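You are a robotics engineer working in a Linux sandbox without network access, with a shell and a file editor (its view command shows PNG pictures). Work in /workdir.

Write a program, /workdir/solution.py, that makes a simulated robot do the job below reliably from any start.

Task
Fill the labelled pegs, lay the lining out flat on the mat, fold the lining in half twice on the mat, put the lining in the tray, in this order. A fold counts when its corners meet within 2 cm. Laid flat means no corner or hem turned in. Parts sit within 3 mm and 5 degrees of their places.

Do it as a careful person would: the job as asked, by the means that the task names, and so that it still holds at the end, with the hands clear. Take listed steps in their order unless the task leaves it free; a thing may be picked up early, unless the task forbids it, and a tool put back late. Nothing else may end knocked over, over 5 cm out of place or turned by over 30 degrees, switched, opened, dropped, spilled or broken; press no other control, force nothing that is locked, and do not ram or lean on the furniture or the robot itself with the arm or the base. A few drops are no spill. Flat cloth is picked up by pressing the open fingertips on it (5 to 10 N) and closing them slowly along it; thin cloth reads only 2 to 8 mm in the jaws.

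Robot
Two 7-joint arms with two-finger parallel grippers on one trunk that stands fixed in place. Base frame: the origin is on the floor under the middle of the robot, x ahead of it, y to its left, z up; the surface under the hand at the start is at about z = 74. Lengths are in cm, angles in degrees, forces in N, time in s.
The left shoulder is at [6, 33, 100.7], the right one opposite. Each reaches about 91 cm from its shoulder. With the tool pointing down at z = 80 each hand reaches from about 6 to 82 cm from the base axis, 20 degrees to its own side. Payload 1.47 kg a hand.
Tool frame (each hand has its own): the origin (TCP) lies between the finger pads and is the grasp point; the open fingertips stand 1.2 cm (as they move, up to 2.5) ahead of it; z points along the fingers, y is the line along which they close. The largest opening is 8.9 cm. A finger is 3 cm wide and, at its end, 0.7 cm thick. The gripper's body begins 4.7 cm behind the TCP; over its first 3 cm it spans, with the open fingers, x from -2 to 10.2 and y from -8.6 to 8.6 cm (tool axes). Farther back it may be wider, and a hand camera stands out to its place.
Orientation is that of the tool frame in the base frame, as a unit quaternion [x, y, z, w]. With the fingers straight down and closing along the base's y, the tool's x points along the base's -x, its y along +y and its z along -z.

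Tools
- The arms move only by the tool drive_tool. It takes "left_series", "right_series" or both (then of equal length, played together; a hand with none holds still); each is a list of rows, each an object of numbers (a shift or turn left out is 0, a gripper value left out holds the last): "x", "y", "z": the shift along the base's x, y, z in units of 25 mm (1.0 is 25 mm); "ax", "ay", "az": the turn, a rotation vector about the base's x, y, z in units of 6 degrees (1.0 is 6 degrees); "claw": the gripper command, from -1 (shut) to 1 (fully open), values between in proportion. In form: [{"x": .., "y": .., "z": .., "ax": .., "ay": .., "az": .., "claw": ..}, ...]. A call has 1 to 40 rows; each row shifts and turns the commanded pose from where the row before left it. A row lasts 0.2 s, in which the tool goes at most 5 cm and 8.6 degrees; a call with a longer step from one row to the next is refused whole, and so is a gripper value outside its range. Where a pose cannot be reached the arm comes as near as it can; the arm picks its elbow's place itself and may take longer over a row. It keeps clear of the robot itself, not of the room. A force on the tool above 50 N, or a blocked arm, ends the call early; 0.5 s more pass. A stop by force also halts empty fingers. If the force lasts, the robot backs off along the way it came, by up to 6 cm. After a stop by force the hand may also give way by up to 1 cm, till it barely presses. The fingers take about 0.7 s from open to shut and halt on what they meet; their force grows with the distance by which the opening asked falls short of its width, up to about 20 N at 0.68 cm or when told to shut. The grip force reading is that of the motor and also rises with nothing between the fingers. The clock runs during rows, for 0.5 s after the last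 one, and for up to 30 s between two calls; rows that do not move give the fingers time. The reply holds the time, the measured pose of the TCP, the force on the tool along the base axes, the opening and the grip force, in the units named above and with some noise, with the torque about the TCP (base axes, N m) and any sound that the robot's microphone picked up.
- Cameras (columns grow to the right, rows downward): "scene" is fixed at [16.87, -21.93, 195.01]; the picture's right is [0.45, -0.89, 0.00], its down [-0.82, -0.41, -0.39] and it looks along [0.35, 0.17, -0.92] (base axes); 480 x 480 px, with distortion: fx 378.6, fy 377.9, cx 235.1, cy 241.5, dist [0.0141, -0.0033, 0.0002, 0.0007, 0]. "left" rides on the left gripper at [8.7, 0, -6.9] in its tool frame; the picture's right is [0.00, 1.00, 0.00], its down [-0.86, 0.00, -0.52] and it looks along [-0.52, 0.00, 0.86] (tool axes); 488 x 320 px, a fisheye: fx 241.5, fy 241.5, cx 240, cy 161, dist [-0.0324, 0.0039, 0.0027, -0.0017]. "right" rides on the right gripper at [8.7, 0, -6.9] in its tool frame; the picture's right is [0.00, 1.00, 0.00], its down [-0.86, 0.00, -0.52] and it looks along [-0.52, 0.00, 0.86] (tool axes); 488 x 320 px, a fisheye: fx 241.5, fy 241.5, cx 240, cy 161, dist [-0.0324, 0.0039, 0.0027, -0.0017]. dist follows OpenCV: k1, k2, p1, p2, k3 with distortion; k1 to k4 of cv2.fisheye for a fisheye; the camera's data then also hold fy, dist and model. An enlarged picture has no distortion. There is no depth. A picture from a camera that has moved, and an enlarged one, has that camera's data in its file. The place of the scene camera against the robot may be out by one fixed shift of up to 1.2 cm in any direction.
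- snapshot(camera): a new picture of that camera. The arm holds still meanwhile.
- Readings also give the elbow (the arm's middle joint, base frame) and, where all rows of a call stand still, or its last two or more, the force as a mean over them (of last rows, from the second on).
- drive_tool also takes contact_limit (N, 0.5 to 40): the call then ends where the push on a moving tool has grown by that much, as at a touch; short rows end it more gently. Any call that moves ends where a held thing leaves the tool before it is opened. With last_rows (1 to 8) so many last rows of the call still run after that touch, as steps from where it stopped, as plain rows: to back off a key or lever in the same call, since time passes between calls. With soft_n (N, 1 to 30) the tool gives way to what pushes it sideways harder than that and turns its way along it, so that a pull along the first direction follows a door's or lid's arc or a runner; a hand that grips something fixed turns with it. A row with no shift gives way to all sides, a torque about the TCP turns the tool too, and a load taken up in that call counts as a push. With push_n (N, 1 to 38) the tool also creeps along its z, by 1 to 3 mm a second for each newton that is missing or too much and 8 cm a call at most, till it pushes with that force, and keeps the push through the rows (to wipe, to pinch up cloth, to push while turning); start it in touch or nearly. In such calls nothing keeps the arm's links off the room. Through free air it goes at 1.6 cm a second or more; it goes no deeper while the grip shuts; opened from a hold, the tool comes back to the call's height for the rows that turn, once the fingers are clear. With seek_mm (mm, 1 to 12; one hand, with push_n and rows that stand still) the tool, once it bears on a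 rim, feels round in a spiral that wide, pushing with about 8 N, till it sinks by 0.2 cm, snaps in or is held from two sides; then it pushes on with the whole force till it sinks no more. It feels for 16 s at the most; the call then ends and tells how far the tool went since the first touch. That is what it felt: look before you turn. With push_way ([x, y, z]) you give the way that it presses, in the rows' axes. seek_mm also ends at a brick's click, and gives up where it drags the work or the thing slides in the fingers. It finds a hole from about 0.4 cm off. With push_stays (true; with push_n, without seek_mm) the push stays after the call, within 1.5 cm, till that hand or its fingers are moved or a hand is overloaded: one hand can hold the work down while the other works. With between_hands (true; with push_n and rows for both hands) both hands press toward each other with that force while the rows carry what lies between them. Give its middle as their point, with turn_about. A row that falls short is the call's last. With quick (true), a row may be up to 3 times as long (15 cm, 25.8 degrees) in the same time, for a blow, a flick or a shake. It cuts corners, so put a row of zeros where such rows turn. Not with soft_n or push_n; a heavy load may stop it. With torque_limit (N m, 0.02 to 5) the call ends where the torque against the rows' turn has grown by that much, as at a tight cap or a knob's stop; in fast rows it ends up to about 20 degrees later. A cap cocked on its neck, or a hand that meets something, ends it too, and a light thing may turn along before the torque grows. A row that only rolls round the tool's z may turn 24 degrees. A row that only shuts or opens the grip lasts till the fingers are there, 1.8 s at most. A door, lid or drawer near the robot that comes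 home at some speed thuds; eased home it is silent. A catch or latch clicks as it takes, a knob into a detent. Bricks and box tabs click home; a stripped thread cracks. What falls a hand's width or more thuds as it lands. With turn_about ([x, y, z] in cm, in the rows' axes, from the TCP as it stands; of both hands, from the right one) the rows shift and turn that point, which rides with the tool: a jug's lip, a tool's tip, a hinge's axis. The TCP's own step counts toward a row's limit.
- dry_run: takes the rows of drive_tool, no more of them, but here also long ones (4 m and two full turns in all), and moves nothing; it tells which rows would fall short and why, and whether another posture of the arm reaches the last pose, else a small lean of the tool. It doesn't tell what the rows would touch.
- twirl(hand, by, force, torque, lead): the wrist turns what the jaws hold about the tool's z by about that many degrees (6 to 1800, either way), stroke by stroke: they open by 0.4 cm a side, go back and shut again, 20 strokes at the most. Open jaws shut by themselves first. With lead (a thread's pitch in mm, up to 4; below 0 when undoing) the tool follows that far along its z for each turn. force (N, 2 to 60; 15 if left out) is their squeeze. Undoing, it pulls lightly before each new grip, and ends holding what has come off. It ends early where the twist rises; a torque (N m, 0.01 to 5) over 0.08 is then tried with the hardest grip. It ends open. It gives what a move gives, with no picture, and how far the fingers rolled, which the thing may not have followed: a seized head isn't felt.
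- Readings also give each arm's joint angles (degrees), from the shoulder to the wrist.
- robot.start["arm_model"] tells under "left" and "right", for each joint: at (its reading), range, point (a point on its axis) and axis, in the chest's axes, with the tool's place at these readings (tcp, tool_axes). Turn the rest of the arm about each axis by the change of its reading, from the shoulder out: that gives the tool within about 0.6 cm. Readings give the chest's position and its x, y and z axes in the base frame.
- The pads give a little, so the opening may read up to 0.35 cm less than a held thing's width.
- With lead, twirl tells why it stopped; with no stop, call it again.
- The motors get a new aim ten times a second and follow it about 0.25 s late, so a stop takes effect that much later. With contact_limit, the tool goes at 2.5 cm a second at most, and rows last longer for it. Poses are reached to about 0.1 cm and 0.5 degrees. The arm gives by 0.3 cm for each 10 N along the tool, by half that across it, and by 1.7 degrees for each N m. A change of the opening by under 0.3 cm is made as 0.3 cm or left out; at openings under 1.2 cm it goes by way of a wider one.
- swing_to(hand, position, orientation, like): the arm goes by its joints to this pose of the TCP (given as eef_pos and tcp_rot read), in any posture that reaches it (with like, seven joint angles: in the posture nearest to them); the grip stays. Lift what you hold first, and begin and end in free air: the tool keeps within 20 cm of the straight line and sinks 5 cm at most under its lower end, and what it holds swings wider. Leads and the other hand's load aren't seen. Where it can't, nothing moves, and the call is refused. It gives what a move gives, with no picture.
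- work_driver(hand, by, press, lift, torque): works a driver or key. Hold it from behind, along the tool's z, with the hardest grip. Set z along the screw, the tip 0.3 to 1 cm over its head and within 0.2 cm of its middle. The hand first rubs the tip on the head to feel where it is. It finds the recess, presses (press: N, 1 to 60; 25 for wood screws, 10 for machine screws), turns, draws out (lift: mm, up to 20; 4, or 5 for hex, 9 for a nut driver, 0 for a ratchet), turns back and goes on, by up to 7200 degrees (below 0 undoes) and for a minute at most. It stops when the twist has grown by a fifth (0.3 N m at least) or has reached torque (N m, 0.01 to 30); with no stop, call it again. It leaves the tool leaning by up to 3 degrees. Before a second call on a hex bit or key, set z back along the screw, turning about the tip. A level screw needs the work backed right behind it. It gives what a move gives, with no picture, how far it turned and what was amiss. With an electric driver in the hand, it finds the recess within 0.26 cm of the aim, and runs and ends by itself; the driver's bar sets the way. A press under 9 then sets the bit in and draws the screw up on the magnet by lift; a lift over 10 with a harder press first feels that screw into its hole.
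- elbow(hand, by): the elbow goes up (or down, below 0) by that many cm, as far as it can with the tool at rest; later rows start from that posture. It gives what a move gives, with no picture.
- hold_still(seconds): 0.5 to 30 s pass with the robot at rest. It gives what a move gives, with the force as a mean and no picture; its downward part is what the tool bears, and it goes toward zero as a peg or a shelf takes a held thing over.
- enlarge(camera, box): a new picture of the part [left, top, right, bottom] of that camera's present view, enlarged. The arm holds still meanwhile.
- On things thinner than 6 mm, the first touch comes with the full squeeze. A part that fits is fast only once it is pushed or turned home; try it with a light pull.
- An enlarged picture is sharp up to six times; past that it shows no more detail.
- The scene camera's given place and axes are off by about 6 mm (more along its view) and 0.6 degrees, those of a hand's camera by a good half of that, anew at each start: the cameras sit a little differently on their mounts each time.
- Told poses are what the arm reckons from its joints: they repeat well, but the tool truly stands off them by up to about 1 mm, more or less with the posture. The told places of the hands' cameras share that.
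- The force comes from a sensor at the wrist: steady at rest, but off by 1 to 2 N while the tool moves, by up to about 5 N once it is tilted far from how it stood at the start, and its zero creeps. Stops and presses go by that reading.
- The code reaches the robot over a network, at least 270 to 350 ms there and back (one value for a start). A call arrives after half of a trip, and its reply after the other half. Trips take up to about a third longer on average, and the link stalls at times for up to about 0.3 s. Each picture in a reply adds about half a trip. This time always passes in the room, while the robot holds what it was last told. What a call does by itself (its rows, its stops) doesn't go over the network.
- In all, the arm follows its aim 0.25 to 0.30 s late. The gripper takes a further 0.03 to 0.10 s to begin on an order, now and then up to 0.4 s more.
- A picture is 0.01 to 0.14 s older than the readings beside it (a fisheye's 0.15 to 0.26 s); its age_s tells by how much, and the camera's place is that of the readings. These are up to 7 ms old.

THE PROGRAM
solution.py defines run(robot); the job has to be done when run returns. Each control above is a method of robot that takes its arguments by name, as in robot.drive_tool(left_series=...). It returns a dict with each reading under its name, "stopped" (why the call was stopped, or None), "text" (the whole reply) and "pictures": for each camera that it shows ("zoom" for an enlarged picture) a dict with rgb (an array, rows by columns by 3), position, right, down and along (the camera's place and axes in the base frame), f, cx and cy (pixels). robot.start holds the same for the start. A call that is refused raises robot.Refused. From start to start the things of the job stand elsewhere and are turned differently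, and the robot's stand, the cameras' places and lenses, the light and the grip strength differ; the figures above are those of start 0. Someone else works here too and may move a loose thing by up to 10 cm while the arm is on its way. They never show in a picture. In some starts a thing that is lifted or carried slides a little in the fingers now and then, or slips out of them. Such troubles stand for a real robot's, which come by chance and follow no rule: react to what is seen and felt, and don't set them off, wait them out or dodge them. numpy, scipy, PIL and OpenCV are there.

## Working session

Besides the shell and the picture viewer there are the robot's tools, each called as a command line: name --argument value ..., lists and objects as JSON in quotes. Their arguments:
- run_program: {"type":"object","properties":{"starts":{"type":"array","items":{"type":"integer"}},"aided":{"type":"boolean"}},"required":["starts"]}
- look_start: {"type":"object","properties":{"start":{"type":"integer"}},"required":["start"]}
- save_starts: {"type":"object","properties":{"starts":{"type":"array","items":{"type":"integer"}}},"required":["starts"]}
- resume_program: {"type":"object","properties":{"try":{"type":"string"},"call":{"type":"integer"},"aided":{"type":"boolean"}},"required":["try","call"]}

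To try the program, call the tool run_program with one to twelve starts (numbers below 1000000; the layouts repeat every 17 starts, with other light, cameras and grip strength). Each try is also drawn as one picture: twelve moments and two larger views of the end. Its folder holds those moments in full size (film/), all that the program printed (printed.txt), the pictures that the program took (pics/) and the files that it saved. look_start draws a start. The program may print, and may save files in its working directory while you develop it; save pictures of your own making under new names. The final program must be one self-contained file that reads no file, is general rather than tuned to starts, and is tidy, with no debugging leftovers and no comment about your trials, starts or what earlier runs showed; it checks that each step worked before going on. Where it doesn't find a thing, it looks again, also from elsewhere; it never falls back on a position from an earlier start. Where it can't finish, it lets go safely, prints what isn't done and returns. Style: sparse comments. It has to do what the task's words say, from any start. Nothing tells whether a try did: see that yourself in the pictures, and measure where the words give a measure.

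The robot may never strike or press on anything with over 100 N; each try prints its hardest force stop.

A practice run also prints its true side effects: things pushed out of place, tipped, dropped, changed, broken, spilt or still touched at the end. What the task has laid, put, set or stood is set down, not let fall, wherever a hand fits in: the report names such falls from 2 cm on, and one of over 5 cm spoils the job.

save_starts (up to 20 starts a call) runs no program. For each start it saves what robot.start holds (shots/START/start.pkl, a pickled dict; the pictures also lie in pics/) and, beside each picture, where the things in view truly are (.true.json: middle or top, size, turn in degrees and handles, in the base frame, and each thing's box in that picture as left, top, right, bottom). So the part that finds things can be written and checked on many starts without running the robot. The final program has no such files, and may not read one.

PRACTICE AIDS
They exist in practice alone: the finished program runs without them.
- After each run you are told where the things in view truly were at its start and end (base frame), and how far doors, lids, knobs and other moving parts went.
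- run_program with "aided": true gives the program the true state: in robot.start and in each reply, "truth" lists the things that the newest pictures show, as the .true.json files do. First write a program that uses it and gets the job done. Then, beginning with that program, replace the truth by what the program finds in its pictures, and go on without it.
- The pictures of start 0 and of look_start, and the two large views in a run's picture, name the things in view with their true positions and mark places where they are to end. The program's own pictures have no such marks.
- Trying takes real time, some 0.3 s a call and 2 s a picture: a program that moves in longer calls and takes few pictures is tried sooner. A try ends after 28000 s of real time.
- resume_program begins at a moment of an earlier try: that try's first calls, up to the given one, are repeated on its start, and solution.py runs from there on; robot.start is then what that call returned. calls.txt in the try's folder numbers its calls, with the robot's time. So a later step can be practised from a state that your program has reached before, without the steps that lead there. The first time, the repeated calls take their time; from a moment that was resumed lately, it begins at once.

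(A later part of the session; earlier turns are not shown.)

run_program --starts '[0,1,3,4,5,7,8,9,11,12]' --aided true

```text
start 0: the program ran to its end; ended at 452 s after 239 calls; force stops 0; side effects: none; picture: runs/047_start0/film.png
truly, at the start (base frame, cm): spool of red thread middle [36.8, 11.4, 75.6], turned 52.0 degrees; roll of teal binding middle [26.4, 38.6, 75.5], turned -125.0 degrees; roll of black webbing middle [32.6, 28.5, 76.0], turned 158.0 degrees; lining middle [57.3, 28.3, 76.0], its own corners [[54.2, 32.3, 74.1], [47.8, 23.9, 75.5], [66.3, 27.6, 74.1], [61.6, 40.4, 74.1]], 24% lying open; mat top [54.5, -8.0, 74.0], turned -90.0 degrees; tray top [37.7, -42.0, 74.5], turned -90.0 degrees; trimmings board middle [30.0, 25.5, 74.4], turned -90.0 degrees; leaflet middle [74.5, -19.9, 87.3], turned -85.0 degrees; tray middle [41.5, -42.0, 76.5], turned -90.0 degrees
truly, at the end (base frame, cm): spool of red thread middle [52.8, -33.8, 79.3], turned 155.0 degrees; roll of teal binding middle [52.8, -42.1, 77.8], turned -100.0 degrees; roll of black webbing middle [52.9, -50.2, 78.0], turned 146.0 degrees; lining middle [44.6, 17.3, 75.2], its own corners [[45.1, 17.1, 74.1], [40.7, 37.9, 74.1], [37.8, 15.9, 74.1], [51.8, 1.2, 74.1]], 46% lying open; mat top [54.5, -8.0, 74.0], turned -90.0 degrees; tray top [37.7, -42.0, 74.5], turned -90.0 degrees; leaflet middle [74.5, -19.9, 87.3], turned -85.0 degrees; trimmings board middle [29.3, 36.8, 74.4], turned -91.0 degrees
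FAILED the lining is out of reach
450.9 416

start 1: the program ran to its end; ended at 354 s after 179 calls; force stops 0; side effects: bundle lining is still touched; picture: runs/047_start1/film.png
truly, at the start (base frame, cm): spool of red thread middle [27.6, 8.7, 75.6], turned -1.0 degrees; roll of teal binding middle [34.1, 38.4, 75.5], turned -111.0 degrees; roll of black webbing middle [33.4, 24.6, 76.0], turned -105.0 degrees; lining middle [55.8, 19.5, 75.9], its own corners [[51.1, 24.7, 74.1], [47.3, 11.3, 76.0], [65.6, 21.2, 74.1], [57.8, 33.4, 74.1]], 25% lying open; mat top [54.5, -8.0, 74.0], turned -90.0 degrees; tray top [37.7, -42.0, 74.5], turned -90.0 degrees; trimmings board middle [30.0, 25.5, 74.4], turned -90.0 degrees; leaflet middle [73.4, -6.7, 87.3], turned -97.0 degrees; tray middle [41.5, -42.0, 76.5], turned -90.0 degrees
truly, at the end (base frame, cm): spool of red thread middle [52.8, -33.9, 79.3], turned 117.0 degrees; roll of teal binding middle [52.8, -42.0, 77.8], turned -95.0 degrees; roll of black webbing middle [52.7, -50.2, 78.0], turned -98.0 degrees; lining middle [57.3, -18.0, 87.2], its own corners [[50.6, -10.1, 74.1], [56.1, -14.8, 81.8], [55.3, -21.9, 107.4], [53.9, -20.0, 74.9]], 11% lying open; mat top [54.5, -8.0, 74.0], turned -90.0 degrees; tray top [37.7, -42.0, 74.5], turned -90.0 degrees; leaflet middle [73.4, -6.7, 87.3], turned -97.0 degrees; tray middle [41.5, -42.0, 76.5], turned -90.0 degrees
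FAILED the lining is not in the fingers
352.7 372

start 3: the program ran to its end; ended at 334 s after 165 calls; force stops 0; side effects: none; picture: runs/047_start3/film.png
truly, at the start (base frame, cm): spool of red thread middle [31.9, 15.8, 77.3], turned -26.0 degrees; roll of teal binding middle [30.7, 33.3, 75.8], turned 163.0 degrees; roll of black webbing middle [32.5, 22.4, 76.0], turned -97.0 degrees; lining middle [49.7, 19.2, 76.0], its own corners [[46.0, 21.7, 74.1], [41.8, 11.9, 75.5], [58.5, 20.6, 74.1], [52.6, 33.5, 74.1]], 28% lying open; mat top [54.5, -8.0, 74.0], turned -90.0 degrees; tray top [37.7, -42.0, 74.5], turned -90.0 degrees; trimmings board middle [30.6, 25.6, 74.4], turned -102.0 degrees; leaflet middle [77.5, -13.3, 87.3], turned -72.0 degrees; tray middle [41.5, -42.0, 76.5], turned -90.0 degrees
truly, at the end (base frame, cm): spool of red thread middle [52.8, -33.8, 79.3], turned -25.0 degrees; roll of teal binding middle [52.8, -41.9, 77.8], turned 163.0 degrees; roll of black webbing middle [52.8, -50.2, 78.0], turned -89.0 degrees; lining middle [39.5, -4.4, 74.2], its own corners [[24.7, 15.1, 74.8], [28.2, -21.2, 74.1], [53.8, -24.9, 74.4], [56.7, 14.6, 74.1]], 93% lying open; mat top [54.5, -8.0, 74.0], turned -90.0 degrees; tray top [37.7, -42.0, 74.5], turned -90.0 degrees; trimmings board middle [30.6, 36.5, 74.4], turned -102.0 degrees
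area 1243 0.93
332.9 347

start 4: the program ran to its end; ended at 349 s after 194 calls; force stops 0; side effects: none; picture: runs/047_start4/film.png
truly, at the start (base frame, cm): spool of red thread middle [26.7, 31.0, 77.3], turned 154.0 degrees; roll of teal binding middle [32.2, 24.8, 75.8], turned 177.0 degrees; roll of black webbing middle [35.0, 35.3, 75.8], turned -101.0 degrees; lining middle [48.8, 28.2, 76.0], its own corners [[46.3, 34.2, 74.1], [39.2, 22.3, 75.5], [59.5, 27.4, 74.1], [50.2, 40.6, 74.1]], 27% lying open; mat top [54.5, 2.0, 74.0], turned -90.0 degrees; tray top [37.7, -32.0, 74.5], turned -90.0 degrees; trimmings board middle [30.0, 35.5, 74.4], turned -90.0 degrees; tray middle [41.5, -32.0, 76.5], turned -90.0 degrees; leaflet middle [75.9, -5.5, 87.3], turned -78.0 degrees
truly, at the end (base frame, cm): spool of red thread middle [52.8, -23.9, 79.3], turned 132.0 degrees; roll of teal binding middle [52.8, -32.0, 77.8], turned 177.0 degrees; roll of black webbing middle [52.7, -40.2, 78.0], turned -114.0 degrees; lining middle [42.9, 28.6, 74.9], its own corners [[45.4, 8.8, 74.1], [46.5, 27.1, 74.1], [38.9, 43.3, 74.1], [37.7, 25.5, 74.1]], 40% lying open; mat top [54.5, 2.0, 74.0], turned -90.0 degrees; tray top [37.7, -32.0, 74.5], turned -90.0 degrees; trimmings board middle [29.5, 46.2, 74.4], turned -91.0 degrees; leaflet middle [75.9, -5.5, 87.3], turned -78.0 degrees
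FAILED the lining is out of reach
348.4 350

start 5: the program ran to its end; ended at 264 s after 146 calls; force stops 0; side effects: none; picture: runs/047_start5/film.png
truly, at the start (base frame, cm): spool of red thread middle [33.0, 14.8, 77.3], turned -70.0 degrees; roll of teal binding middle [26.0, 13.3, 75.6], turned -110.0 degrees; roll of black webbing middle [27.3, 29.9, 76.0], turned -117.0 degrees; lining middle [52.3, 17.8, 76.0], its own corners [[47.2, 23.8, 74.1], [44.7, 9.4, 75.7], [61.7, 19.9, 74.1], [51.0, 29.6, 74.1]], 26% lying open; mat top [54.5, -8.0, 74.0], turned -90.0 degrees; tray top [37.7, -42.0, 74.5], turned -90.0 degrees; trimmings board middle [30.0, 25.5, 74.4], turned -90.0 degrees; leaflet middle [73.4, -17.4, 87.3], turned -74.0 degrees; tray middle [41.5, -42.0, 76.5], turned -90.0 degrees
truly, at the end (base frame, cm): spool of red thread middle [52.9, -33.8, 79.3], turned -63.0 degrees; roll of teal binding middle [52.9, -42.0, 77.8], turned -110.0 degrees; roll of black webbing middle [52.9, -50.1, 78.0], turned -115.0 degrees; lining middle [37.4, 3.0, 76.1], its own corners [[27.8, 8.6, 74.1], [30.8, 0.5, 74.1], [43.6, 2.1, 75.5], [38.4, -3.9, 75.9]], 24% lying open; mat top [54.5, -8.0, 74.0], turned -90.0 degrees; tray top [37.7, -42.0, 74.5], turned -90.0 degrees; leaflet middle [73.4, -17.4, 87.3], turned -74.0 degrees
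FAILED the lining is out of reach
263.7 293

start 7: the program ran to its end; ended at 434 s after 230 calls; force stops 0; side effects: none; picture: runs/047_start7/film.png
truly, at the start (base frame, cm): spool of red thread middle [30.4, 17.8, 77.3], turned -140.0 degrees; roll of teal binding middle [32.0, 33.5, 75.8], turned 10.0 degrees; roll of black webbing middle [29.0, 25.2, 76.0], turned -87.0 degrees; lining middle [58.3, 17.6, 76.2], its own corners [[54.8, 20.4, 74.1], [49.1, 11.4, 75.3], [68.8, 13.7, 74.1], [61.6, 31.1, 74.1]], 26% lying open; mat top [54.5, -8.0, 74.0], turned -90.0 degrees; tray top [37.7, -42.0, 74.5], turned -90.0 degrees; leaflet middle [69.2, -9.2, 87.3], turned -90.0 degrees; trimmings board middle [29.0, 25.6, 74.4], turned -87.0 degrees; tray middle [41.5, -42.0, 76.5], turned -90.0 degrees
truly, at the end (base frame, cm): spool of red thread middle [52.8, -33.8, 79.3], turned -145.0 degrees; roll of teal binding middle [52.8, -41.9, 77.8], turned -25.0 degrees; roll of black webbing middle [52.9, -50.3, 78.0], turned -86.0 degrees; lining middle [37.5, -6.4, 74.5], its own corners [[30.9, 10.9, 74.1], [29.9, -21.0, 74.1], [44.8, -21.2, 74.1], [57.1, 9.3, 74.1]], 77% lying open; mat top [54.5, -8.0, 74.0], turned -90.0 degrees; tray top [37.7, -42.0, 74.5], turned -90.0 degrees; trimmings board middle [28.8, 36.2, 74.4], turned -87.0 degrees; leaflet middle [69.2, -9.2, 87.3], turned -90.0 degrees
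area 1017 0.77
432.8 464

start 8: the program ran to its end; ended at 200 s after 109 calls; force stops 0; side effects: none; picture: runs/047_start8/film.png
truly, at the start (base frame, cm): spool of red thread middle [29.0, 15.7, 77.3], turned -22.0 degrees; roll of teal binding middle [33.2, 33.9, 75.8], turned -131.0 degrees; roll of black webbing middle [28.1, 24.0, 76.0], turned -95.0 degrees; lining middle [53.4, 21.0, 75.9], its own corners [[50.8, 27.0, 74.1], [45.5, 14.3, 75.6], [64.7, 20.9, 74.1], [58.5, 33.0, 74.1]], 26% lying open; mat top [54.5, -8.0, 74.0], turned -90.0 degrees; tray top [37.7, -42.0, 74.5], turned -90.0 degrees; leaflet middle [70.5, -6.9, 87.3], turned -89.0 degrees; trimmings board middle [30.0, 25.5, 74.4], turned -90.0 degrees; tray middle [41.5, -42.0, 76.5], turned -90.0 degrees
truly, at the end (base frame, cm): spool of red thread middle [52.9, -33.9, 79.3], turned -22.0 degrees; roll of teal binding middle [52.9, -42.1, 77.8], turned -131.0 degrees; roll of black webbing middle [52.9, -50.2, 78.0], turned -94.0 degrees; lining middle [53.4, 20.9, 75.8], its own corners [[50.8, 27.0, 74.1], [45.4, 14.3, 75.6], [64.9, 21.0, 74.1], [58.5, 33.0, 74.1]], 26% lying open; mat top [54.5, -8.0, 74.0], turned -90.0 degrees; tray top [37.7, -42.0, 74.5], turned -90.0 degrees; tray middle [41.5, -42.0, 76.5], turned -90.0 degrees; leaflet middle [72.2, -7.1, 87.3], turned -93.0 degrees; trimmings board middle [29.6, 36.6, 74.4], turned -90.0 degrees; wheel board middle [65.5, 9.5, 38.6], turned -90.0 degrees
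FAILED the lining is not in the fingers
199.8 181

start 9: the program ran to its end; ended at 334 s after 179 calls; force stops 0; side effects: none; picture: runs/047_start9/film.png
truly, at the start (base frame, cm): spool of red thread middle [34.4, 19.8, 75.6], turned 18.0 degrees; roll of teal binding middle [34.5, 43.0, 75.6], turned -114.0 degrees; roll of black webbing middle [29.5, 33.0, 76.0], turned 20.0 degrees; lining middle [58.5, 28.3, 75.7], its own corners [[55.3, 31.5, 74.1], [49.2, 21.6, 75.4], [68.2, 28.7, 74.1], [64.6, 42.1, 74.1]], 30% lying open; mat top [54.5, 2.0, 74.0], turned -90.0 degrees; tray top [37.7, -32.0, 74.5], turned -90.0 degrees; trimmings board middle [30.0, 35.5, 74.4], turned -90.0 degrees; leaflet middle [74.2, -9.4, 87.3], turned -108.0 degrees; tray middle [41.5, -32.0, 76.5], turned -90.0 degrees
truly, at the end (base frame, cm): spool of red thread middle [52.7, -23.8, 79.3], turned 123.0 degrees; roll of teal binding middle [52.7, -32.0, 77.8], turned 65.0 degrees; roll of black webbing middle [52.8, -40.3, 78.0], turned 15.0 degrees; lining middle [41.6, 29.7, 75.0], its own corners [[45.3, 7.0, 74.3], [48.7, 23.2, 74.1], [37.6, 45.5, 74.1], [39.4, 28.6, 74.1]], 41% lying open; mat top [54.5, 2.0, 74.0], turned -90.0 degrees; tray top [37.7, -32.0, 74.5], turned -90.0 degrees; trimmings board middle [29.3, 46.3, 74.4], turned -91.0 degrees; leaflet middle [74.2, -9.4, 87.3], turned -108.0 degrees
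FAILED the lining is out of reach
333.0 321

start 11: the program ran to its end; ended at 363 s after 189 calls; force stops 0; side effects: none; picture: runs/047_start11/film.png
truly, at the start (base frame, cm): spool of red thread middle [38.5, 25.6, 75.6], turned 101.0 degrees; roll of teal binding middle [29.8, 31.9, 75.8], turned -87.0 degrees; roll of black webbing middle [26.8, 21.8, 76.0], turned -31.0 degrees; lining middle [50.6, 23.6, 75.8], its own corners [[46.6, 25.4, 74.1], [41.3, 15.2, 75.6], [58.1, 24.5, 74.1], [51.8, 36.3, 74.1]], 23% lying open; mat top [54.5, -8.0, 74.0], turned -90.0 degrees; tray top [37.7, -42.0, 74.5], turned -90.0 degrees; leaflet middle [74.2, -18.7, 87.3], turned -76.0 degrees; trimmings board middle [30.3, 23.4, 74.4], turned -87.0 degrees; tray middle [41.5, -42.0, 76.5], turned -90.0 degrees
truly, at the end (base frame, cm): spool of red thread middle [52.9, -33.8, 79.3], turned -85.0 degrees; roll of teal binding middle [52.8, -42.0, 77.8], turned -85.0 degrees; roll of black webbing middle [52.8, -50.2, 78.0], turned -35.0 degrees; lining middle [44.4, 17.1, 75.1], its own corners [[43.1, 14.8, 74.9], [40.1, 39.9, 74.1], [38.3, 10.1, 74.8], [56.7, -3.1, 75.7]], 39% lying open; mat top [54.5, -8.0, 74.0], turned -90.0 degrees; tray top [37.7, -42.0, 74.5], turned -90.0 degrees; leaflet middle [74.2, -18.7, 87.3], turned -76.0 degrees; trimmings board middle [30.3, 36.5, 74.4], turned -87.0 degrees
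FAILED the lining is out of reach
362.1 353

start 12: the program ran to its end; ended at 271 s after 130 calls; force stops 0; side effects: none; picture: runs/047_start12/film.png
truly, at the start (base frame, cm): spool of red thread middle [29.5, 4.7, 75.6], turned 2.0 degrees; roll of teal binding middle [33.7, 29.8, 75.8], turned -101.0 degrees; roll of black webbing middle [30.6, 21.0, 76.0], turned 17.0 degrees; lining middle [49.5, 23.9, 76.2], its own corners [[45.5, 28.2, 74.1], [41.6, 17.0, 75.8], [57.6, 23.8, 74.1], [54.3, 35.5, 74.1]], 22% lying open; mat top [54.5, -8.0, 74.0], turned -90.0 degrees; tray top [37.7, -42.0, 74.5], turned -90.0 degrees; trimmings board middle [32.2, 21.5, 74.4], turned -101.0 degrees; leaflet middle [73.7, -18.9, 87.3], turned -101.0 degrees; tray middle [41.5, -42.0, 76.5], turned -90.0 degrees
truly, at the end (base frame, cm): spool of red thread middle [52.8, -33.9, 79.3], turned 148.0 degrees; roll of teal binding middle [52.8, -42.1, 77.8], turned -102.0 degrees; roll of black webbing middle [52.8, -50.3, 78.0], turned 16.0 degrees; lining middle [42.8, 17.2, 75.6], its own corners [[40.6, 17.6, 74.1], [42.2, 40.2, 74.5], [45.5, 17.6, 74.1], [44.9, 0.3, 74.1]], 35% lying open; mat top [54.5, -8.0, 74.0], turned -90.0 degrees; tray top [37.7, -42.0, 74.5], turned -90.0 degrees; trimmings board middle [32.0, 36.4, 74.4], turned -101.0 degrees; leaflet middle [73.7, -18.9, 87.3], turned -101.0 degrees
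FAILED the lining is out of reach
270.8 311
```

```bash
cd /workdir; ls dev runs | tail -80
```

```text
008_start3
008_start4
008_start7
008_start8
009_start15
009_start3
009_start4
009_start5
009_start7
009_start8
010_start3
011_start3
012_start3
013_start3
014_start3
015_start3
016_start3
017_start3
018_start3
019_start3
020_start3
021_start3
022_start3
023_start3
024_start3
025_start3
026_start3
027_start3
028_start3
029_start3
030_start3
031_start3
032_start3
033_start3
034_start3
035_start3
036_start3
037_start3
038_start3
039_start3
040_start3
041_start3
042_start17
042_start18
042_start19
042_start20
042_start21
042_start22
042_start23
042_start24
042_start26
042_start28
042_start31
042_start33
043_start0
043_start1
043_start11
043_start3
044_start1
044_start10
044_start14
044_start2
044_start4
044_start5
044_start6
044_start7
044_start8
044_start9
045_start5
046_start7
047_start0
047_start1
047_start11
047_start12
047_start3
047_start4
047_start5
047_start7
047_start8
047_start9
```

```bash
cd /workdir/dev; cat p1_core.py p2_clothsee.py
```

```text
"""Fill the tray's pegs, lay the lining flat, fold it twice and put it in the tray.

Lengths are in cm and angles in degrees, in the base frame. A hand's pose is
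[x, y, z, yaw, lean x, lean y]: the lean is the way in which the fingers tilt from straight down.
"""
import cv2
import numpy as np
from scipy import ndimage, optimize
from scipy.spatial.transform import Rotation

HANDS = ("left", "right")
OTHER = {"left": "right", "right": "left"}
SIDE = {"left": 1.0, "right": -1.0}
SHOULDER = {"left": np.array([6.0, 33.0, 100.7]), "right": np.array([6.0, -33.0, 100.7])}
DOWN = np.diag([-1.0, 1.0, -1.0])
FULL_OPEN = 8.9
TABLE = 74.0


class Failed(Exception):
    """A step that could not be done."""


def heading(angle):
    return np.array([np.cos(np.radians(angle)), np.sin(np.radians(angle))])


def bearing(v):
    return float(np.degrees(np.arctan2(v[1], v[0])))


def wrap(angle, period=360.0):
    return (angle + period / 2) % period - period / 2


def length(v):
    return float(np.linalg.norm(v))


def unit(v):
    return np.asarray(v, float) / max(length(v), 1e-9)


def left_of(v):
    return np.array([-v[1], v[0]])


def pose(xy, z, yaw=0.0, lean=(0.0, 0.0)):
    return np.array([xy[0], xy[1], z, yaw, lean[0], lean[1]], float)


def raised(p, dz):
    return p + [0, 0, dz, 0, 0, 0]


def axes_of(p):
    tilt = Rotation.from_rotvec([p[5], -p[4], 0.0], degrees=True)
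    return (tilt * Rotation.from_euler("z", p[3], degrees=True)).as_matrix() @ DOWN


def middle_yaw(hand, xy):
    """The yaw at which the wrist's last joint is in the middle of its range."""
    return bearing(np.asarray(xy)[:2] - SHOULDER[hand][:2]) + 180.0 * SIDE[hand]


def yaw_choices(hand, xy, yaw, period=180.0, span=170.0):
    mid = middle_yaw(hand, xy)
    base = mid + wrap(yaw - mid, period)
    return [base + k * period for k in range(-4, 5) if abs(base + k * period - mid) <= span]


def spare_reach(hand, p):
    """By how much the arm could stretch farther at this pose."""
    along = axes_of(p)[:, 2]
    v = p[:3] - 24.7 * along - SHOULDER[hand]
    axial = float(v @ along)
    return 64.6 - float(np.hypot(axial, length(v - axial * along) - 7.6))


def reaches(hand, p, spare=1.0):
    wrist = p[:3] - 24.7 * axes_of(p)[:, 2] - SHOULDER[hand]
    return spare_reach(hand, p) > spare and length(wrist) > 16.5


def gap_to_line(points, start, end):
    share = np.clip((points - start) @ (end - start) / max(length(end - start) ** 2, 1e-9), 0, 1)
    return np.linalg.norm(points - start - np.multiply.outer(share, end - start), axis=-1)


def claw_of(width):
    return float(np.clip(2 * width / FULL_OPEN - 1, -1, 1))


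class Arms:
    """The robot's two arms, moved by poses."""

    def __init__(self, robot):
        self.robot = robot
        self.reading = robot.start
        self.holding = {}  # for each hand on a corner, its yaw less the way in which that corner opens
        self.squint = 0.0  # how far to the side the right camera sees what is between the fingers

    def call(self, name, **args):
        reply = getattr(self.robot, name)(**args)
        if "left_eef_pos" in reply:
            self.reading = reply
        return reply

    def at(self, hand):
        place = np.array(self.reading[hand + "_eef_pos"], float)
        axes = Rotation.from_quat(self.reading[hand + "_tcp_rot"]).as_matrix()
        along = axes[:, 2]
        lean = unit(along[:2]) * np.degrees(np.arctan2(length(along[:2]), -along[2]))
        level = Rotation.from_rotvec([-lean[1], lean[0], 0.0], degrees=True).as_matrix() @ axes @ DOWN
        guess = middle_yaw(hand, place) + SIDE[hand] * self.reading[hand + "_joint angles"][6]
        return pose(place, place[2], guess + wrap(bearing(level[:, 0]) - guess), lean)

    def width(self, hand):
        return float(self.reading[hand + "_grip_width"])

    def force(self, hand):
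        return np.array(self.reading.get(hand + "_mean force", self.reading[hand + "_wrist_force"]), float)

    def rows(self, stops, step=4.5, turn=8.0, widths=None):
        """Rows that take the hands through these stops, each a dict of hand and pose."""
        now = {hand: self.at(hand) for stop in stops for hand in stop}
        series = {hand: [] for hand in now}
        for stop in stops:
            spans = {hand: stop.get(hand, now[hand]) - now[hand] for hand in now}
            count = max(max(length(d[:3]) / step, length(d[3:]) / turn) for d in spans.values())
            count = max(1, int(np.ceil(count)))
            for hand, span in spans.items():
                for _ in range(count):
                    after = now[hand] + span / count
                    spin = Rotation.from_matrix(axes_of(after) @ axes_of(now[hand]).T).as_rotvec(degrees=True)
                    values = np.r_[span[:3] / count / 2.5, spin / 6.0]
                    series[hand].append(dict(zip(("x", "y", "z", "ax", "ay", "az"), map(float, values))))
                    now[hand] = after
        for hand, width in (widths or {}).items():
            series[hand][0]["claw"] = claw_of(width)
        return series

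    def play(self, series, **options):
        count = len(next(iter(series.values())))
        for first in range(0, count, 40):
            part = {hand + "_series": rows[first:first + 40] for hand, rows in series.items()}
            reply = self.call("drive_tool", **part, **options)
            if reply["stopped"]:
                break
        return reply

    def go(self, *stops, step=4.5, turn=8.0, widths=None, **options):
        return self.play(self.rows(stops, step, turn, widths), **options)

    def move(self, hand, *poses, width=None, **options):
        return self.go(*({hand: p} for p in poses), widths=None if width is None else {hand: width}, **options)

    def grip(self, widths, count=1, **options):
        """Take the jaws to these widths, evenly over so many rows."""
        series = {hand: [{"claw": claw_of(w)} for w in np.linspace(self.width(hand), width, count + 1)[1:]] + [{}]
                  for hand, width in widths.items()}
        return self.play(series, **options)

    def snap(self, camera):
        picture = dict(self.call("snapshot", camera=camera)["pictures"][camera])
        picture["image"] = balanced(picture["rgb"])[0]
        return picture

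    def lift(self, hands, by, **options):
        return self.go({hand: raised(self.at(hand), by) for hand in hands}, **options)

    def is_at(self, hand, p):
        return length(self.at(hand)[:3] - p[:3]) < 0.6 and length(self.at(hand)[3:] - p[3:]) < 4


# ---------------------------------------------------------------- pictures

def frame_of(picture):
    return np.array([picture["right"], picture["down"], picture["along"]], float)


def project(picture, points):
    """Pixels of points in the base frame."""
    local = (np.asarray(points, float) - picture["position"]) @ frame_of(picture).T
    radius = np.maximum(np.hypot(local[..., 0], local[..., 1]), 1e-9)
    if picture.get("model") == "fisheye":
        angle = np.minimum(np.arctan2(radius, local[..., 2]), 1.5)
        scale = angle * np.polyval(np.r_[picture["dist"][::-1], 1.0], angle ** 2) / radius
    else:
        scale = 1.0 / np.maximum(local[..., 2], 1e-3)
    return local[..., :2] * scale[..., None] * [picture["f"], picture.get("fy", picture["f"])] + [
        picture["cx"], picture["cy"]]


def rays(picture, pixels):
    """Unit directions in the base frame through these pixels."""
    flat = (np.asarray(pixels, float) - [picture["cx"], picture["cy"]]) / [
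        picture["f"], picture.get("fy", picture["f"])]
    radius = np.maximum(np.linalg.norm(flat, axis=-1, keepdims=True), 1e-9)
    angle = np.arctan(radius)
    if picture.get("model") == "fisheye":
        angle = radius
        for _ in range(8):
            angle = radius / np.polyval(np.r_[picture["dist"][::-1], 1.0], angle ** 2)
    return np.concatenate([flat / radius * np.sin(angle), np.cos(angle)], -1) @ frame_of(picture)


def on_level(picture, pixels, z):
    way = rays(picture, pixels)
    return picture["position"] + way * (z - picture["position"][2]) / np.minimum(way[..., 2:], -1e-3)


MAT_COLOUR = np.array([72.0, 105.0, 91.0])


def balanced(rgb, gain=None):
    """The picture with each channel scaled so that the green mat has its usual colour, and that scale."""
    image = rgb.astype(np.float32)
    if gain is None:
        hsv = cv2.cvtColor(image / 255, cv2.COLOR_RGB2HSV)
        mat = (hsv[..., 0] > 85) & (hsv[..., 0] < 200) & (hsv[..., 1] > 0.15) & (hsv[..., 2] > 0.15)
        gain = MAT_COLOUR / np.median(image[mat], axis=0) if mat.mean() > 0.02 else np.ones(3)
    return image * np.asarray(gain, np.float32), gain


def hsv_of(image):
    return cv2.cvtColor(np.maximum(image, 0).astype(np.float32) / 255, cv2.COLOR_RGB2HSV).transpose(2, 0, 1)


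# ---------------------------------------------------------------- seeing the lining

SPACING = 0.2


def clear_of_gripper(shape):
    """The part of a hand camera's picture that the open gripper and the lens's rim leave free."""
    rows, cols = np.mgrid[:shape[0], :shape[1]]
    inside = (np.hypot(cols - 243.5, rows - 160) < 236) & (rows > 0)
    return inside & ((rows < 192) | ((abs(cols - 243.5) < 72) & (rows < 290)))


def lining_mask(image):
    hue, sat, val = hsv_of(cv2.GaussianBlur(image, (0, 0), 0.7))
    yellow = (hue > 36) & (hue < 75) & (val > 0.05)
    sure = cv2.morphologyEx((yellow & (sat > 0.56) & (val > 0.16)).astype(np.uint8), cv2.MORPH_OPEN, np.ones((3, 3)))
    likely = yellow & (sat > 0.30) & ((hue > 41) | (sat > 0.5))
    labels, _ = ndimage.label(likely)
    counts = np.bincount(labels[sure > 0], minlength=2)
    counts[0] = 0
    if counts.max() < 40:
        return np.zeros(image.shape[:2], bool)
    mask = cv2.morphologyEx((labels == counts.argmax()).astype(np.uint8), cv2.MORPH_CLOSE, np.ones((3, 3)))
    return ndimage.binary_fill_holes(mask)


def resampled(ring):
    ring = np.vstack([ring, ring[:1]])
    run = np.r_[0, np.cumsum(np.linalg.norm(np.diff(ring, axis=0), axis=1))]
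    marks = np.arange(0, run[-1], SPACING)
    return np.stack([np.interp(marks, run, ring[:, k]) for k in (0, 1)], 1)


class Outline:
    """The lining's outline in one picture, on the level of the table, counter-clockwise."""

    def __init__(self, picture):
        self.picture = picture
        self.mask = lining_mask(picture["image"])
        if not self.mask.any():
            raise Failed("the lining is not in view")
        fine = cv2.resize(cv2.GaussianBlur(self.mask.astype(np.float32), (0, 0), 0.6), None, fx=3, fy=3) > 0.5
        ring = max(cv2.findContours(fine.astype(np.uint8), cv2.RETR_EXTERNAL, cv2.CHAIN_APPROX_NONE)[0], key=len)
        self.pixels = ndimage.gaussian_filter1d((ring[:, 0] - 1) / 3.0, 1.5, axis=0, mode="wrap")
        points = np.clip(on_level(picture, self.pixels, TABLE + 0.2)[:, :2], -150, 200)
        if cv2.contourArea(points.astype(np.float32), oriented=True) < 0:
            points = points[::-1]
        self.points = resampled(points)
        free = ndimage.binary_erosion(clear_of_gripper(self.mask.shape), iterations=2)
        spots = self.pixel_of(self.points)
        self.seen = free[spots[:, 1], spots[:, 0]]
        moments = cv2.moments(self.points.astype(np.float32))
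        self.area = moments["m00"]
        self.middle = np.array([moments["m10"], moments["m01"]]) / max(self.area, 1e-6)

    def pixel_of(self, points):
        spots = project(self.picture, np.c_[points, np.full(len(points), TABLE + 0.2)])
        return np.clip(np.round(spots), 0, np.array(self.mask.shape[::-1]) - 1).astype(int)

    def stretch(self, index, start, end):
        """The outline's points from so many cm after this point to so many."""
        steps = np.arange(round(start / SPACING), round(end / SPACING) + 1)
        return self.points[(index + steps) % len(self.points)]

    def corners(self, side=3.5):
        """Pointed places: dicts of tip, inward direction, opening angle and how crooked their sides are."""
        shift = round(2.0 / SPACING)
        ahead = np.roll(self.points, -shift, 0) - self.points
        behind = self.points - np.roll(self.points, shift, 0)
        turn = np.degrees(np.arctan2(behind[:, 0] * ahead[:, 1] - behind[:, 1] * ahead[:, 0], (ahead * behind).sum(1)))
        peaks = (turn == ndimage.maximum_filter1d(turn, 2 * shift + 1, mode="wrap")) & (turn > 28) & self.seen
        found = []
        for index in np.flatnonzero(peaks):
            tip, lines, crooked = self.points[index], [], 0.0
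            for part in (self.stretch(index, 0.8, side), self.stretch(index, -side, -0.8)):
                mean = part.mean(0)
                way = np.linalg.svd(part - mean, full_matrices=False)[2][0]
                lines.append((mean, way if way @ (mean - tip) > 0 else -way))
                crooked = max(crooked, float(np.std((part - mean) @ left_of(way))))
            (a, u), (b, v) = lines
            meet = a + u * np.linalg.lstsq(np.c_[u, -v], b - a, rcond=None)[0][0]
            found.append(dict(tip=meet if length(meet - tip) < 0.6 else tip, inward=unit(u + v), sides=(u, v),
                              angle=float(np.degrees(np.arccos(np.clip(u @ v, -1, 1)))), crooked=crooked,
                              blunt=length(meet - tip), index=index,
                              runs=(self.straight(index, 1, a, u), self.straight(index, -1, b, v))))
        return found

    def straight(self, index, sense, point, way):
        """For how many cm the outline follows this line."""
        part = self.stretch(index, 0, 12) if sense > 0 else self.stretch(index, -12, 0)[::-1]
        off = abs((part - point) @ left_of(way))[4:] > 0.3 + 0.02 * np.arange(len(part) - 4) * SPACING
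        return (4 + (off.argmax() if off.any() else len(off))) * SPACING
```

```bash
cd /workdir/dev; cat p5_spread.py dbg.py e29.py build.sh
```

```text
# ---------------------------------------------------------------- laying the lining flat

LONG, SHORT = 39.0, 32.5
TOUCH = TABLE + 2.4
TENT, ALONG, INSIDE = 4.2, 4.3, 1.6


def find_board(arms):
    for view in (REST["left"], pose([40, 38], 104, 20, [-16, 0])):
        picture = look_from(arms, "left", view)
        plan = Plan(picture, under(picture), 26, TABLE + 0.8, 0.2)
        plan.near &= plan.grid[..., 0] > 23
        for points in plan.blobs("wood", 110):
            middle, yaw, long, short = box_round(points)
            if abs(long - 24) < 3 and abs(short - 7.5) < 1.5:
                return middle, yaw
    raise Failed("the board is not in view")


def slide_board(arms, middle, yaw, by):
    """Take the board by its long edges and slide it so far to the left."""
    yaw = 90 + wrap(yaw - 90, 180)
    grasp = pose(middle - 4 * heading(yaw), TABLE + 1.75, yaw)
    arms.move("left", raised(grasp, 8), raised(grasp, 2), width=FULL_OPEN)
    arms.move("left", grasp, step=0.5, contact_limit=4)
    arms.grip({"left": 6.8}, 3)
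    arms.move("left", grasp + [0, by, 0.2, 0, 0, 0], step=1.5)
    arms.grip({"left": FULL_OPEN}, 2)
    arms.lift(["left"], 9)


def claw_rows(start, end, count):
    return [{"claw": claw_of(width)} for width in np.linspace(start, end, count + 1)[1:]]


def land(arms, spots, width):
    """Bring the fingertips to just over these spots."""
    arms.go({hand: raised(spot, float(np.clip(arms.at(hand)[2] - spot[2], 6, 12))) for hand, spot in spots.items()},
            {hand: raised(spot, 2.5) for hand, spot in spots.items()}, widths=dict.fromkeys(spots, width))
    if not all(arms.is_at(hand, raised(spot, 2.5)) for hand, spot in spots.items()):
        raise Failed("the lining is out of reach")
    arms.go({hand: raised(spot, 0.5) for hand, spot in spots.items()}, step=0.5, contact_limit=8)


def check_hold(arms, hands):
    if min(arms.width(hand) for hand in hands) < 0.08:
        raise Failed("the lining is not in the fingers")


def pinch(arms, spots):
    land(arms, spots, TENT)
    arms.play({hand: [{}] * 3 + claw_rows(TENT, 0, 5) + [{}] for hand in spots}, push_n=8)
    arms.lift(spots, 3, step=1.5)
    rep(arms, 'pinched', spots)
    check_hold(arms, spots)


def unpinch(arms, hands):
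    """Open the fingers while they press on the table, which pulls the pleat out."""
    arms.go({hand: np.r_[arms.at(hand)[:2], TOUCH + 0.7, arms.at(hand)[3:]] for hand in hands}, step=1.5)
    arms.play({hand: [{}] * 4 + claw_rows(0.3, TENT + 0.6, 5) + [{}] for hand in hands}, push_n=5)
    arms.lift(hands, 7)


def bear(arms, *stops, step=3.0):
    """Move hands that hold the lining."""
    arms.go(*stops, step=step)
    check_hold(arms, [hand for hand in stops[0] if hand in arms.holding])


def at_corner(arms, hand, corner, side, facing):
    """The pose that pinches this side's hem near the corner, such that the hand can turn the corner to `facing`."""
    u, v = corner["sides"][side], corner["sides"][1 - side]
    xy = corner["tip"] + ALONG * u + INSIDE * unit(v - (v @ u) * u)
    turn = wrap(facing - bearing(corner["inward"]))
    yaw = min(yaw_choices(hand, xy, bearing(u) + 90), key=lambda y: abs(y + turn - 80 * SIDE[hand]))
    arms.holding[hand] = yaw + turn - facing
    return pose(xy, TOUCH, yaw)


def flaw(corner):
    return abs(corner["angle"] - 88) + 100 * corner["crooked"] + 4 * (12 - min(max(corner["runs"]), 7) - min(*corner["runs"], 5))


def see(arms, hand, xy, z=104):
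    yaw = middle_yaw(hand, xy) - SIDE[hand] * 165
    yaw = max(yaw, 0) if hand == "left" else min(yaw, 0)
    arms.move(hand, pose(xy, z, yaw, -16 * heading(yaw)), width=FULL_OPEN)
    return Outline(arms.snap(hand))


def trail(arms, corner, edge):
    """Let the lining hang from this corner and lay it down as a rope; return the corner at the rope's tail."""
    pinch(arms, {"left": at_corner(arms, "left", corner, int(np.argmax(corner["runs"])), -90)})
    yaw = arms.holding["left"] - 90
    here = arms.at("left")
    bear(arms, {"left": pose(here[:2] * 0.6 + [17, 10], 106, here[3] * 0.6 + yaw * 0.4)},
         {"left": pose([43, 12], 127, yaw, [12, -8])}, {"left": pose([42, edge + 14], 126, yaw, [18, -28])}, step=4)
    bear(arms, {"left": pose([43, edge + 42], 103, yaw, [5, -5])}, {"left": pose([43, edge + 66], 82, yaw)}, step=3.5)
    rep(arms, 'trailed', ['left'])
    outline = see(arms, "right", [48, edge + 26])
    held = arms.at("left")[:2]
    return max(outline.corners(), key=lambda c: length(c["tip"] - held) - flaw(c) / 15)


def abreast(arms, middle, gap, z, splay):
    """Both hands side by side along y; the held corners face each other, turned by `splay` towards +x."""
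    return {hand: pose(np.array(middle) + [0, SIDE[hand] * gap / 2], z,
                       arms.holding[hand] - SIDE[hand] * (90 - splay)) for hand in HANDS}


def tauten(arms, middle, z, splay, most):
    gap = length(arms.at("left")[:3] - arms.at("right")[:3]) - 2
    bear(arms, {hand: raised(arms.at(hand), 6) for hand in HANDS}, abreast(arms, middle, gap, z, splay))
    arms.go(abreast(arms, middle, most, z, splay), step=0.5, contact_limit=3)
    check_hold(arms, HANDS)
    rep(arms, 'taut')
    return length(arms.at("left")[:3] - arms.at("right")[:3]) - 0.5


def lay_by_hem(arms, edge):
    y = edge + 24
    gap = tauten(arms, [57, y], 110, 45, 38)
    log('gap', round(gap, 1))
    bear(arms, abreast(arms, [56, y], gap, 106, 45), abreast(arms, [42, y], gap, 92, 45),
         abreast(arms, [29, y], gap, 80, 45), abreast(arms, [26.5, y], gap, 78, 45), step=2.5)
    unpinch(arms, HANDS)
    arms.holding.clear()


def open_out(arms, edge):
    outline = see(arms, "left", [54, 26])
    corners = [c for c in outline.corners() if reaches("left", pose(c["tip"], TOUCH), 3)]
    corner = min(corners, key=flaw)
    for _ in range(3):
        log('corner', short(corner), round(flaw(corner)))
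        corner = trail(arms, corner, edge)
        span = length(corner["tip"] - arms.at("left")[:2])
        log('tail', short(corner), round(flaw(corner)), 'span', round(span, 1))
        if span > 40 and flaw(corner) < 45:
            break
        unpinch(arms, ["left"])
    pinch(arms, {"right": at_corner(arms, "right", corner, int(np.argmax(corner["runs"])), 90)})
    y = edge + 30
    gap = tauten(arms, [30, y], 104, 0, 50)
    log('gap', round(gap, 1))
    bear(arms, abreast(arms, [50, y], gap, 81, 0), abreast(arms, [53, y], gap, 78, 0), step=2.5)
    unpinch(arms, ["left"])
    outline = see(arms, "left", [44, y + 6], 102)
    held = arms.at("right")[:2]
    for c in outline.corners(): log('  ', short(c), round(flaw(c)), round(length(c['tip'] - held), 1))
    rep(arms, 'triangle', [])
    corner = min(outline.corners(), key=lambda c: c["tip"][0] + flaw(c) / 5)
    side = int(np.argmax([u @ (held - corner["tip"]) for u in corner["sides"]]))
    pinch(arms, {"left": at_corner(arms, "left", corner, side, -45)})
    lay_by_hem(arms, edge)


import time as _t, pickle as _pk, builtins as _b
np.set_printoptions(precision=1, suppress=True, linewidth=170)
_T0 = _t.time()
def log(*a):
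    with open('log.txt', 'a') as f: _b.print(*a, file=f)
def lin(a):
    return [t for t in a.reading.get('truth', []) if t['name'] == 'lining']
def rep(a, tag='', hands=HANDS):
    o = a.reading
    s = ' '.join(f"{h[0]}{a.at(h)[:4]} F{a.force(h)} w{a.width(h)}/{o[h+'_finger_force']}" for h in hands)
    l = lin(a)
    log(f"[{tag}] t{o['time_s']} r{_t.time()-_T0:.0f} {s}", *( [str(l[0]['own_corners']).replace(' ',''), l[0]['lies_open']] if l else []))
_call = Arms.call
def _logged(self, name, **args):
    r = _call(self, name, **args)
    for line in r.get('text', '').split('\n'):
        if any(k in line for k in ('out of reach', 'sound', 'heard', 'microphone', 'stopped')) and 'as much as was asked' not in line:
            log('   !!', r.get('time_s'), line[:260])
    return r
Arms.call = _logged
def short(c): return {k: np.round(v, 2 if k == 'crooked' else 1).tolist() for k, v in c.items() if k not in ('sides', 'index', 'blunt')}
def run(robot):
    a = Arms(robot)
    try:
        tray = fill_pegs(a)
        edge = tray.middle[1] + 12.5
        middle, yaw = find_board(a)
        slide_board(a, middle, yaw, min(15, edge + 66 - middle[1]))
        log('CLOTH', a.reading['time_s'])
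        open_out(a, edge)
        a.move('left', pose([35, 38], 100, 20))
        o = see(a, 'right', [42, edge + 22], 112)
        a.call('enlarge', camera='right', box=[130, 10, 360, 220])
        rep(a, 'flat', [])
        print('area', round(o.area), lin(a)[0]['lies_open'])
    except Failed as e:
        print('FAILED', e)
        a.snap('scene')
    print(a.reading['time_s'], round(_t.time()-_T0))
#!/bin/bash
cd /workdir/dev; cat p1_core.py p2_clothsee.py p3_partsee.py p4_pegs.py p5_spread.py dbg.py "$@" > ../solution.py; python3 -m py_compile ../solution.py
```

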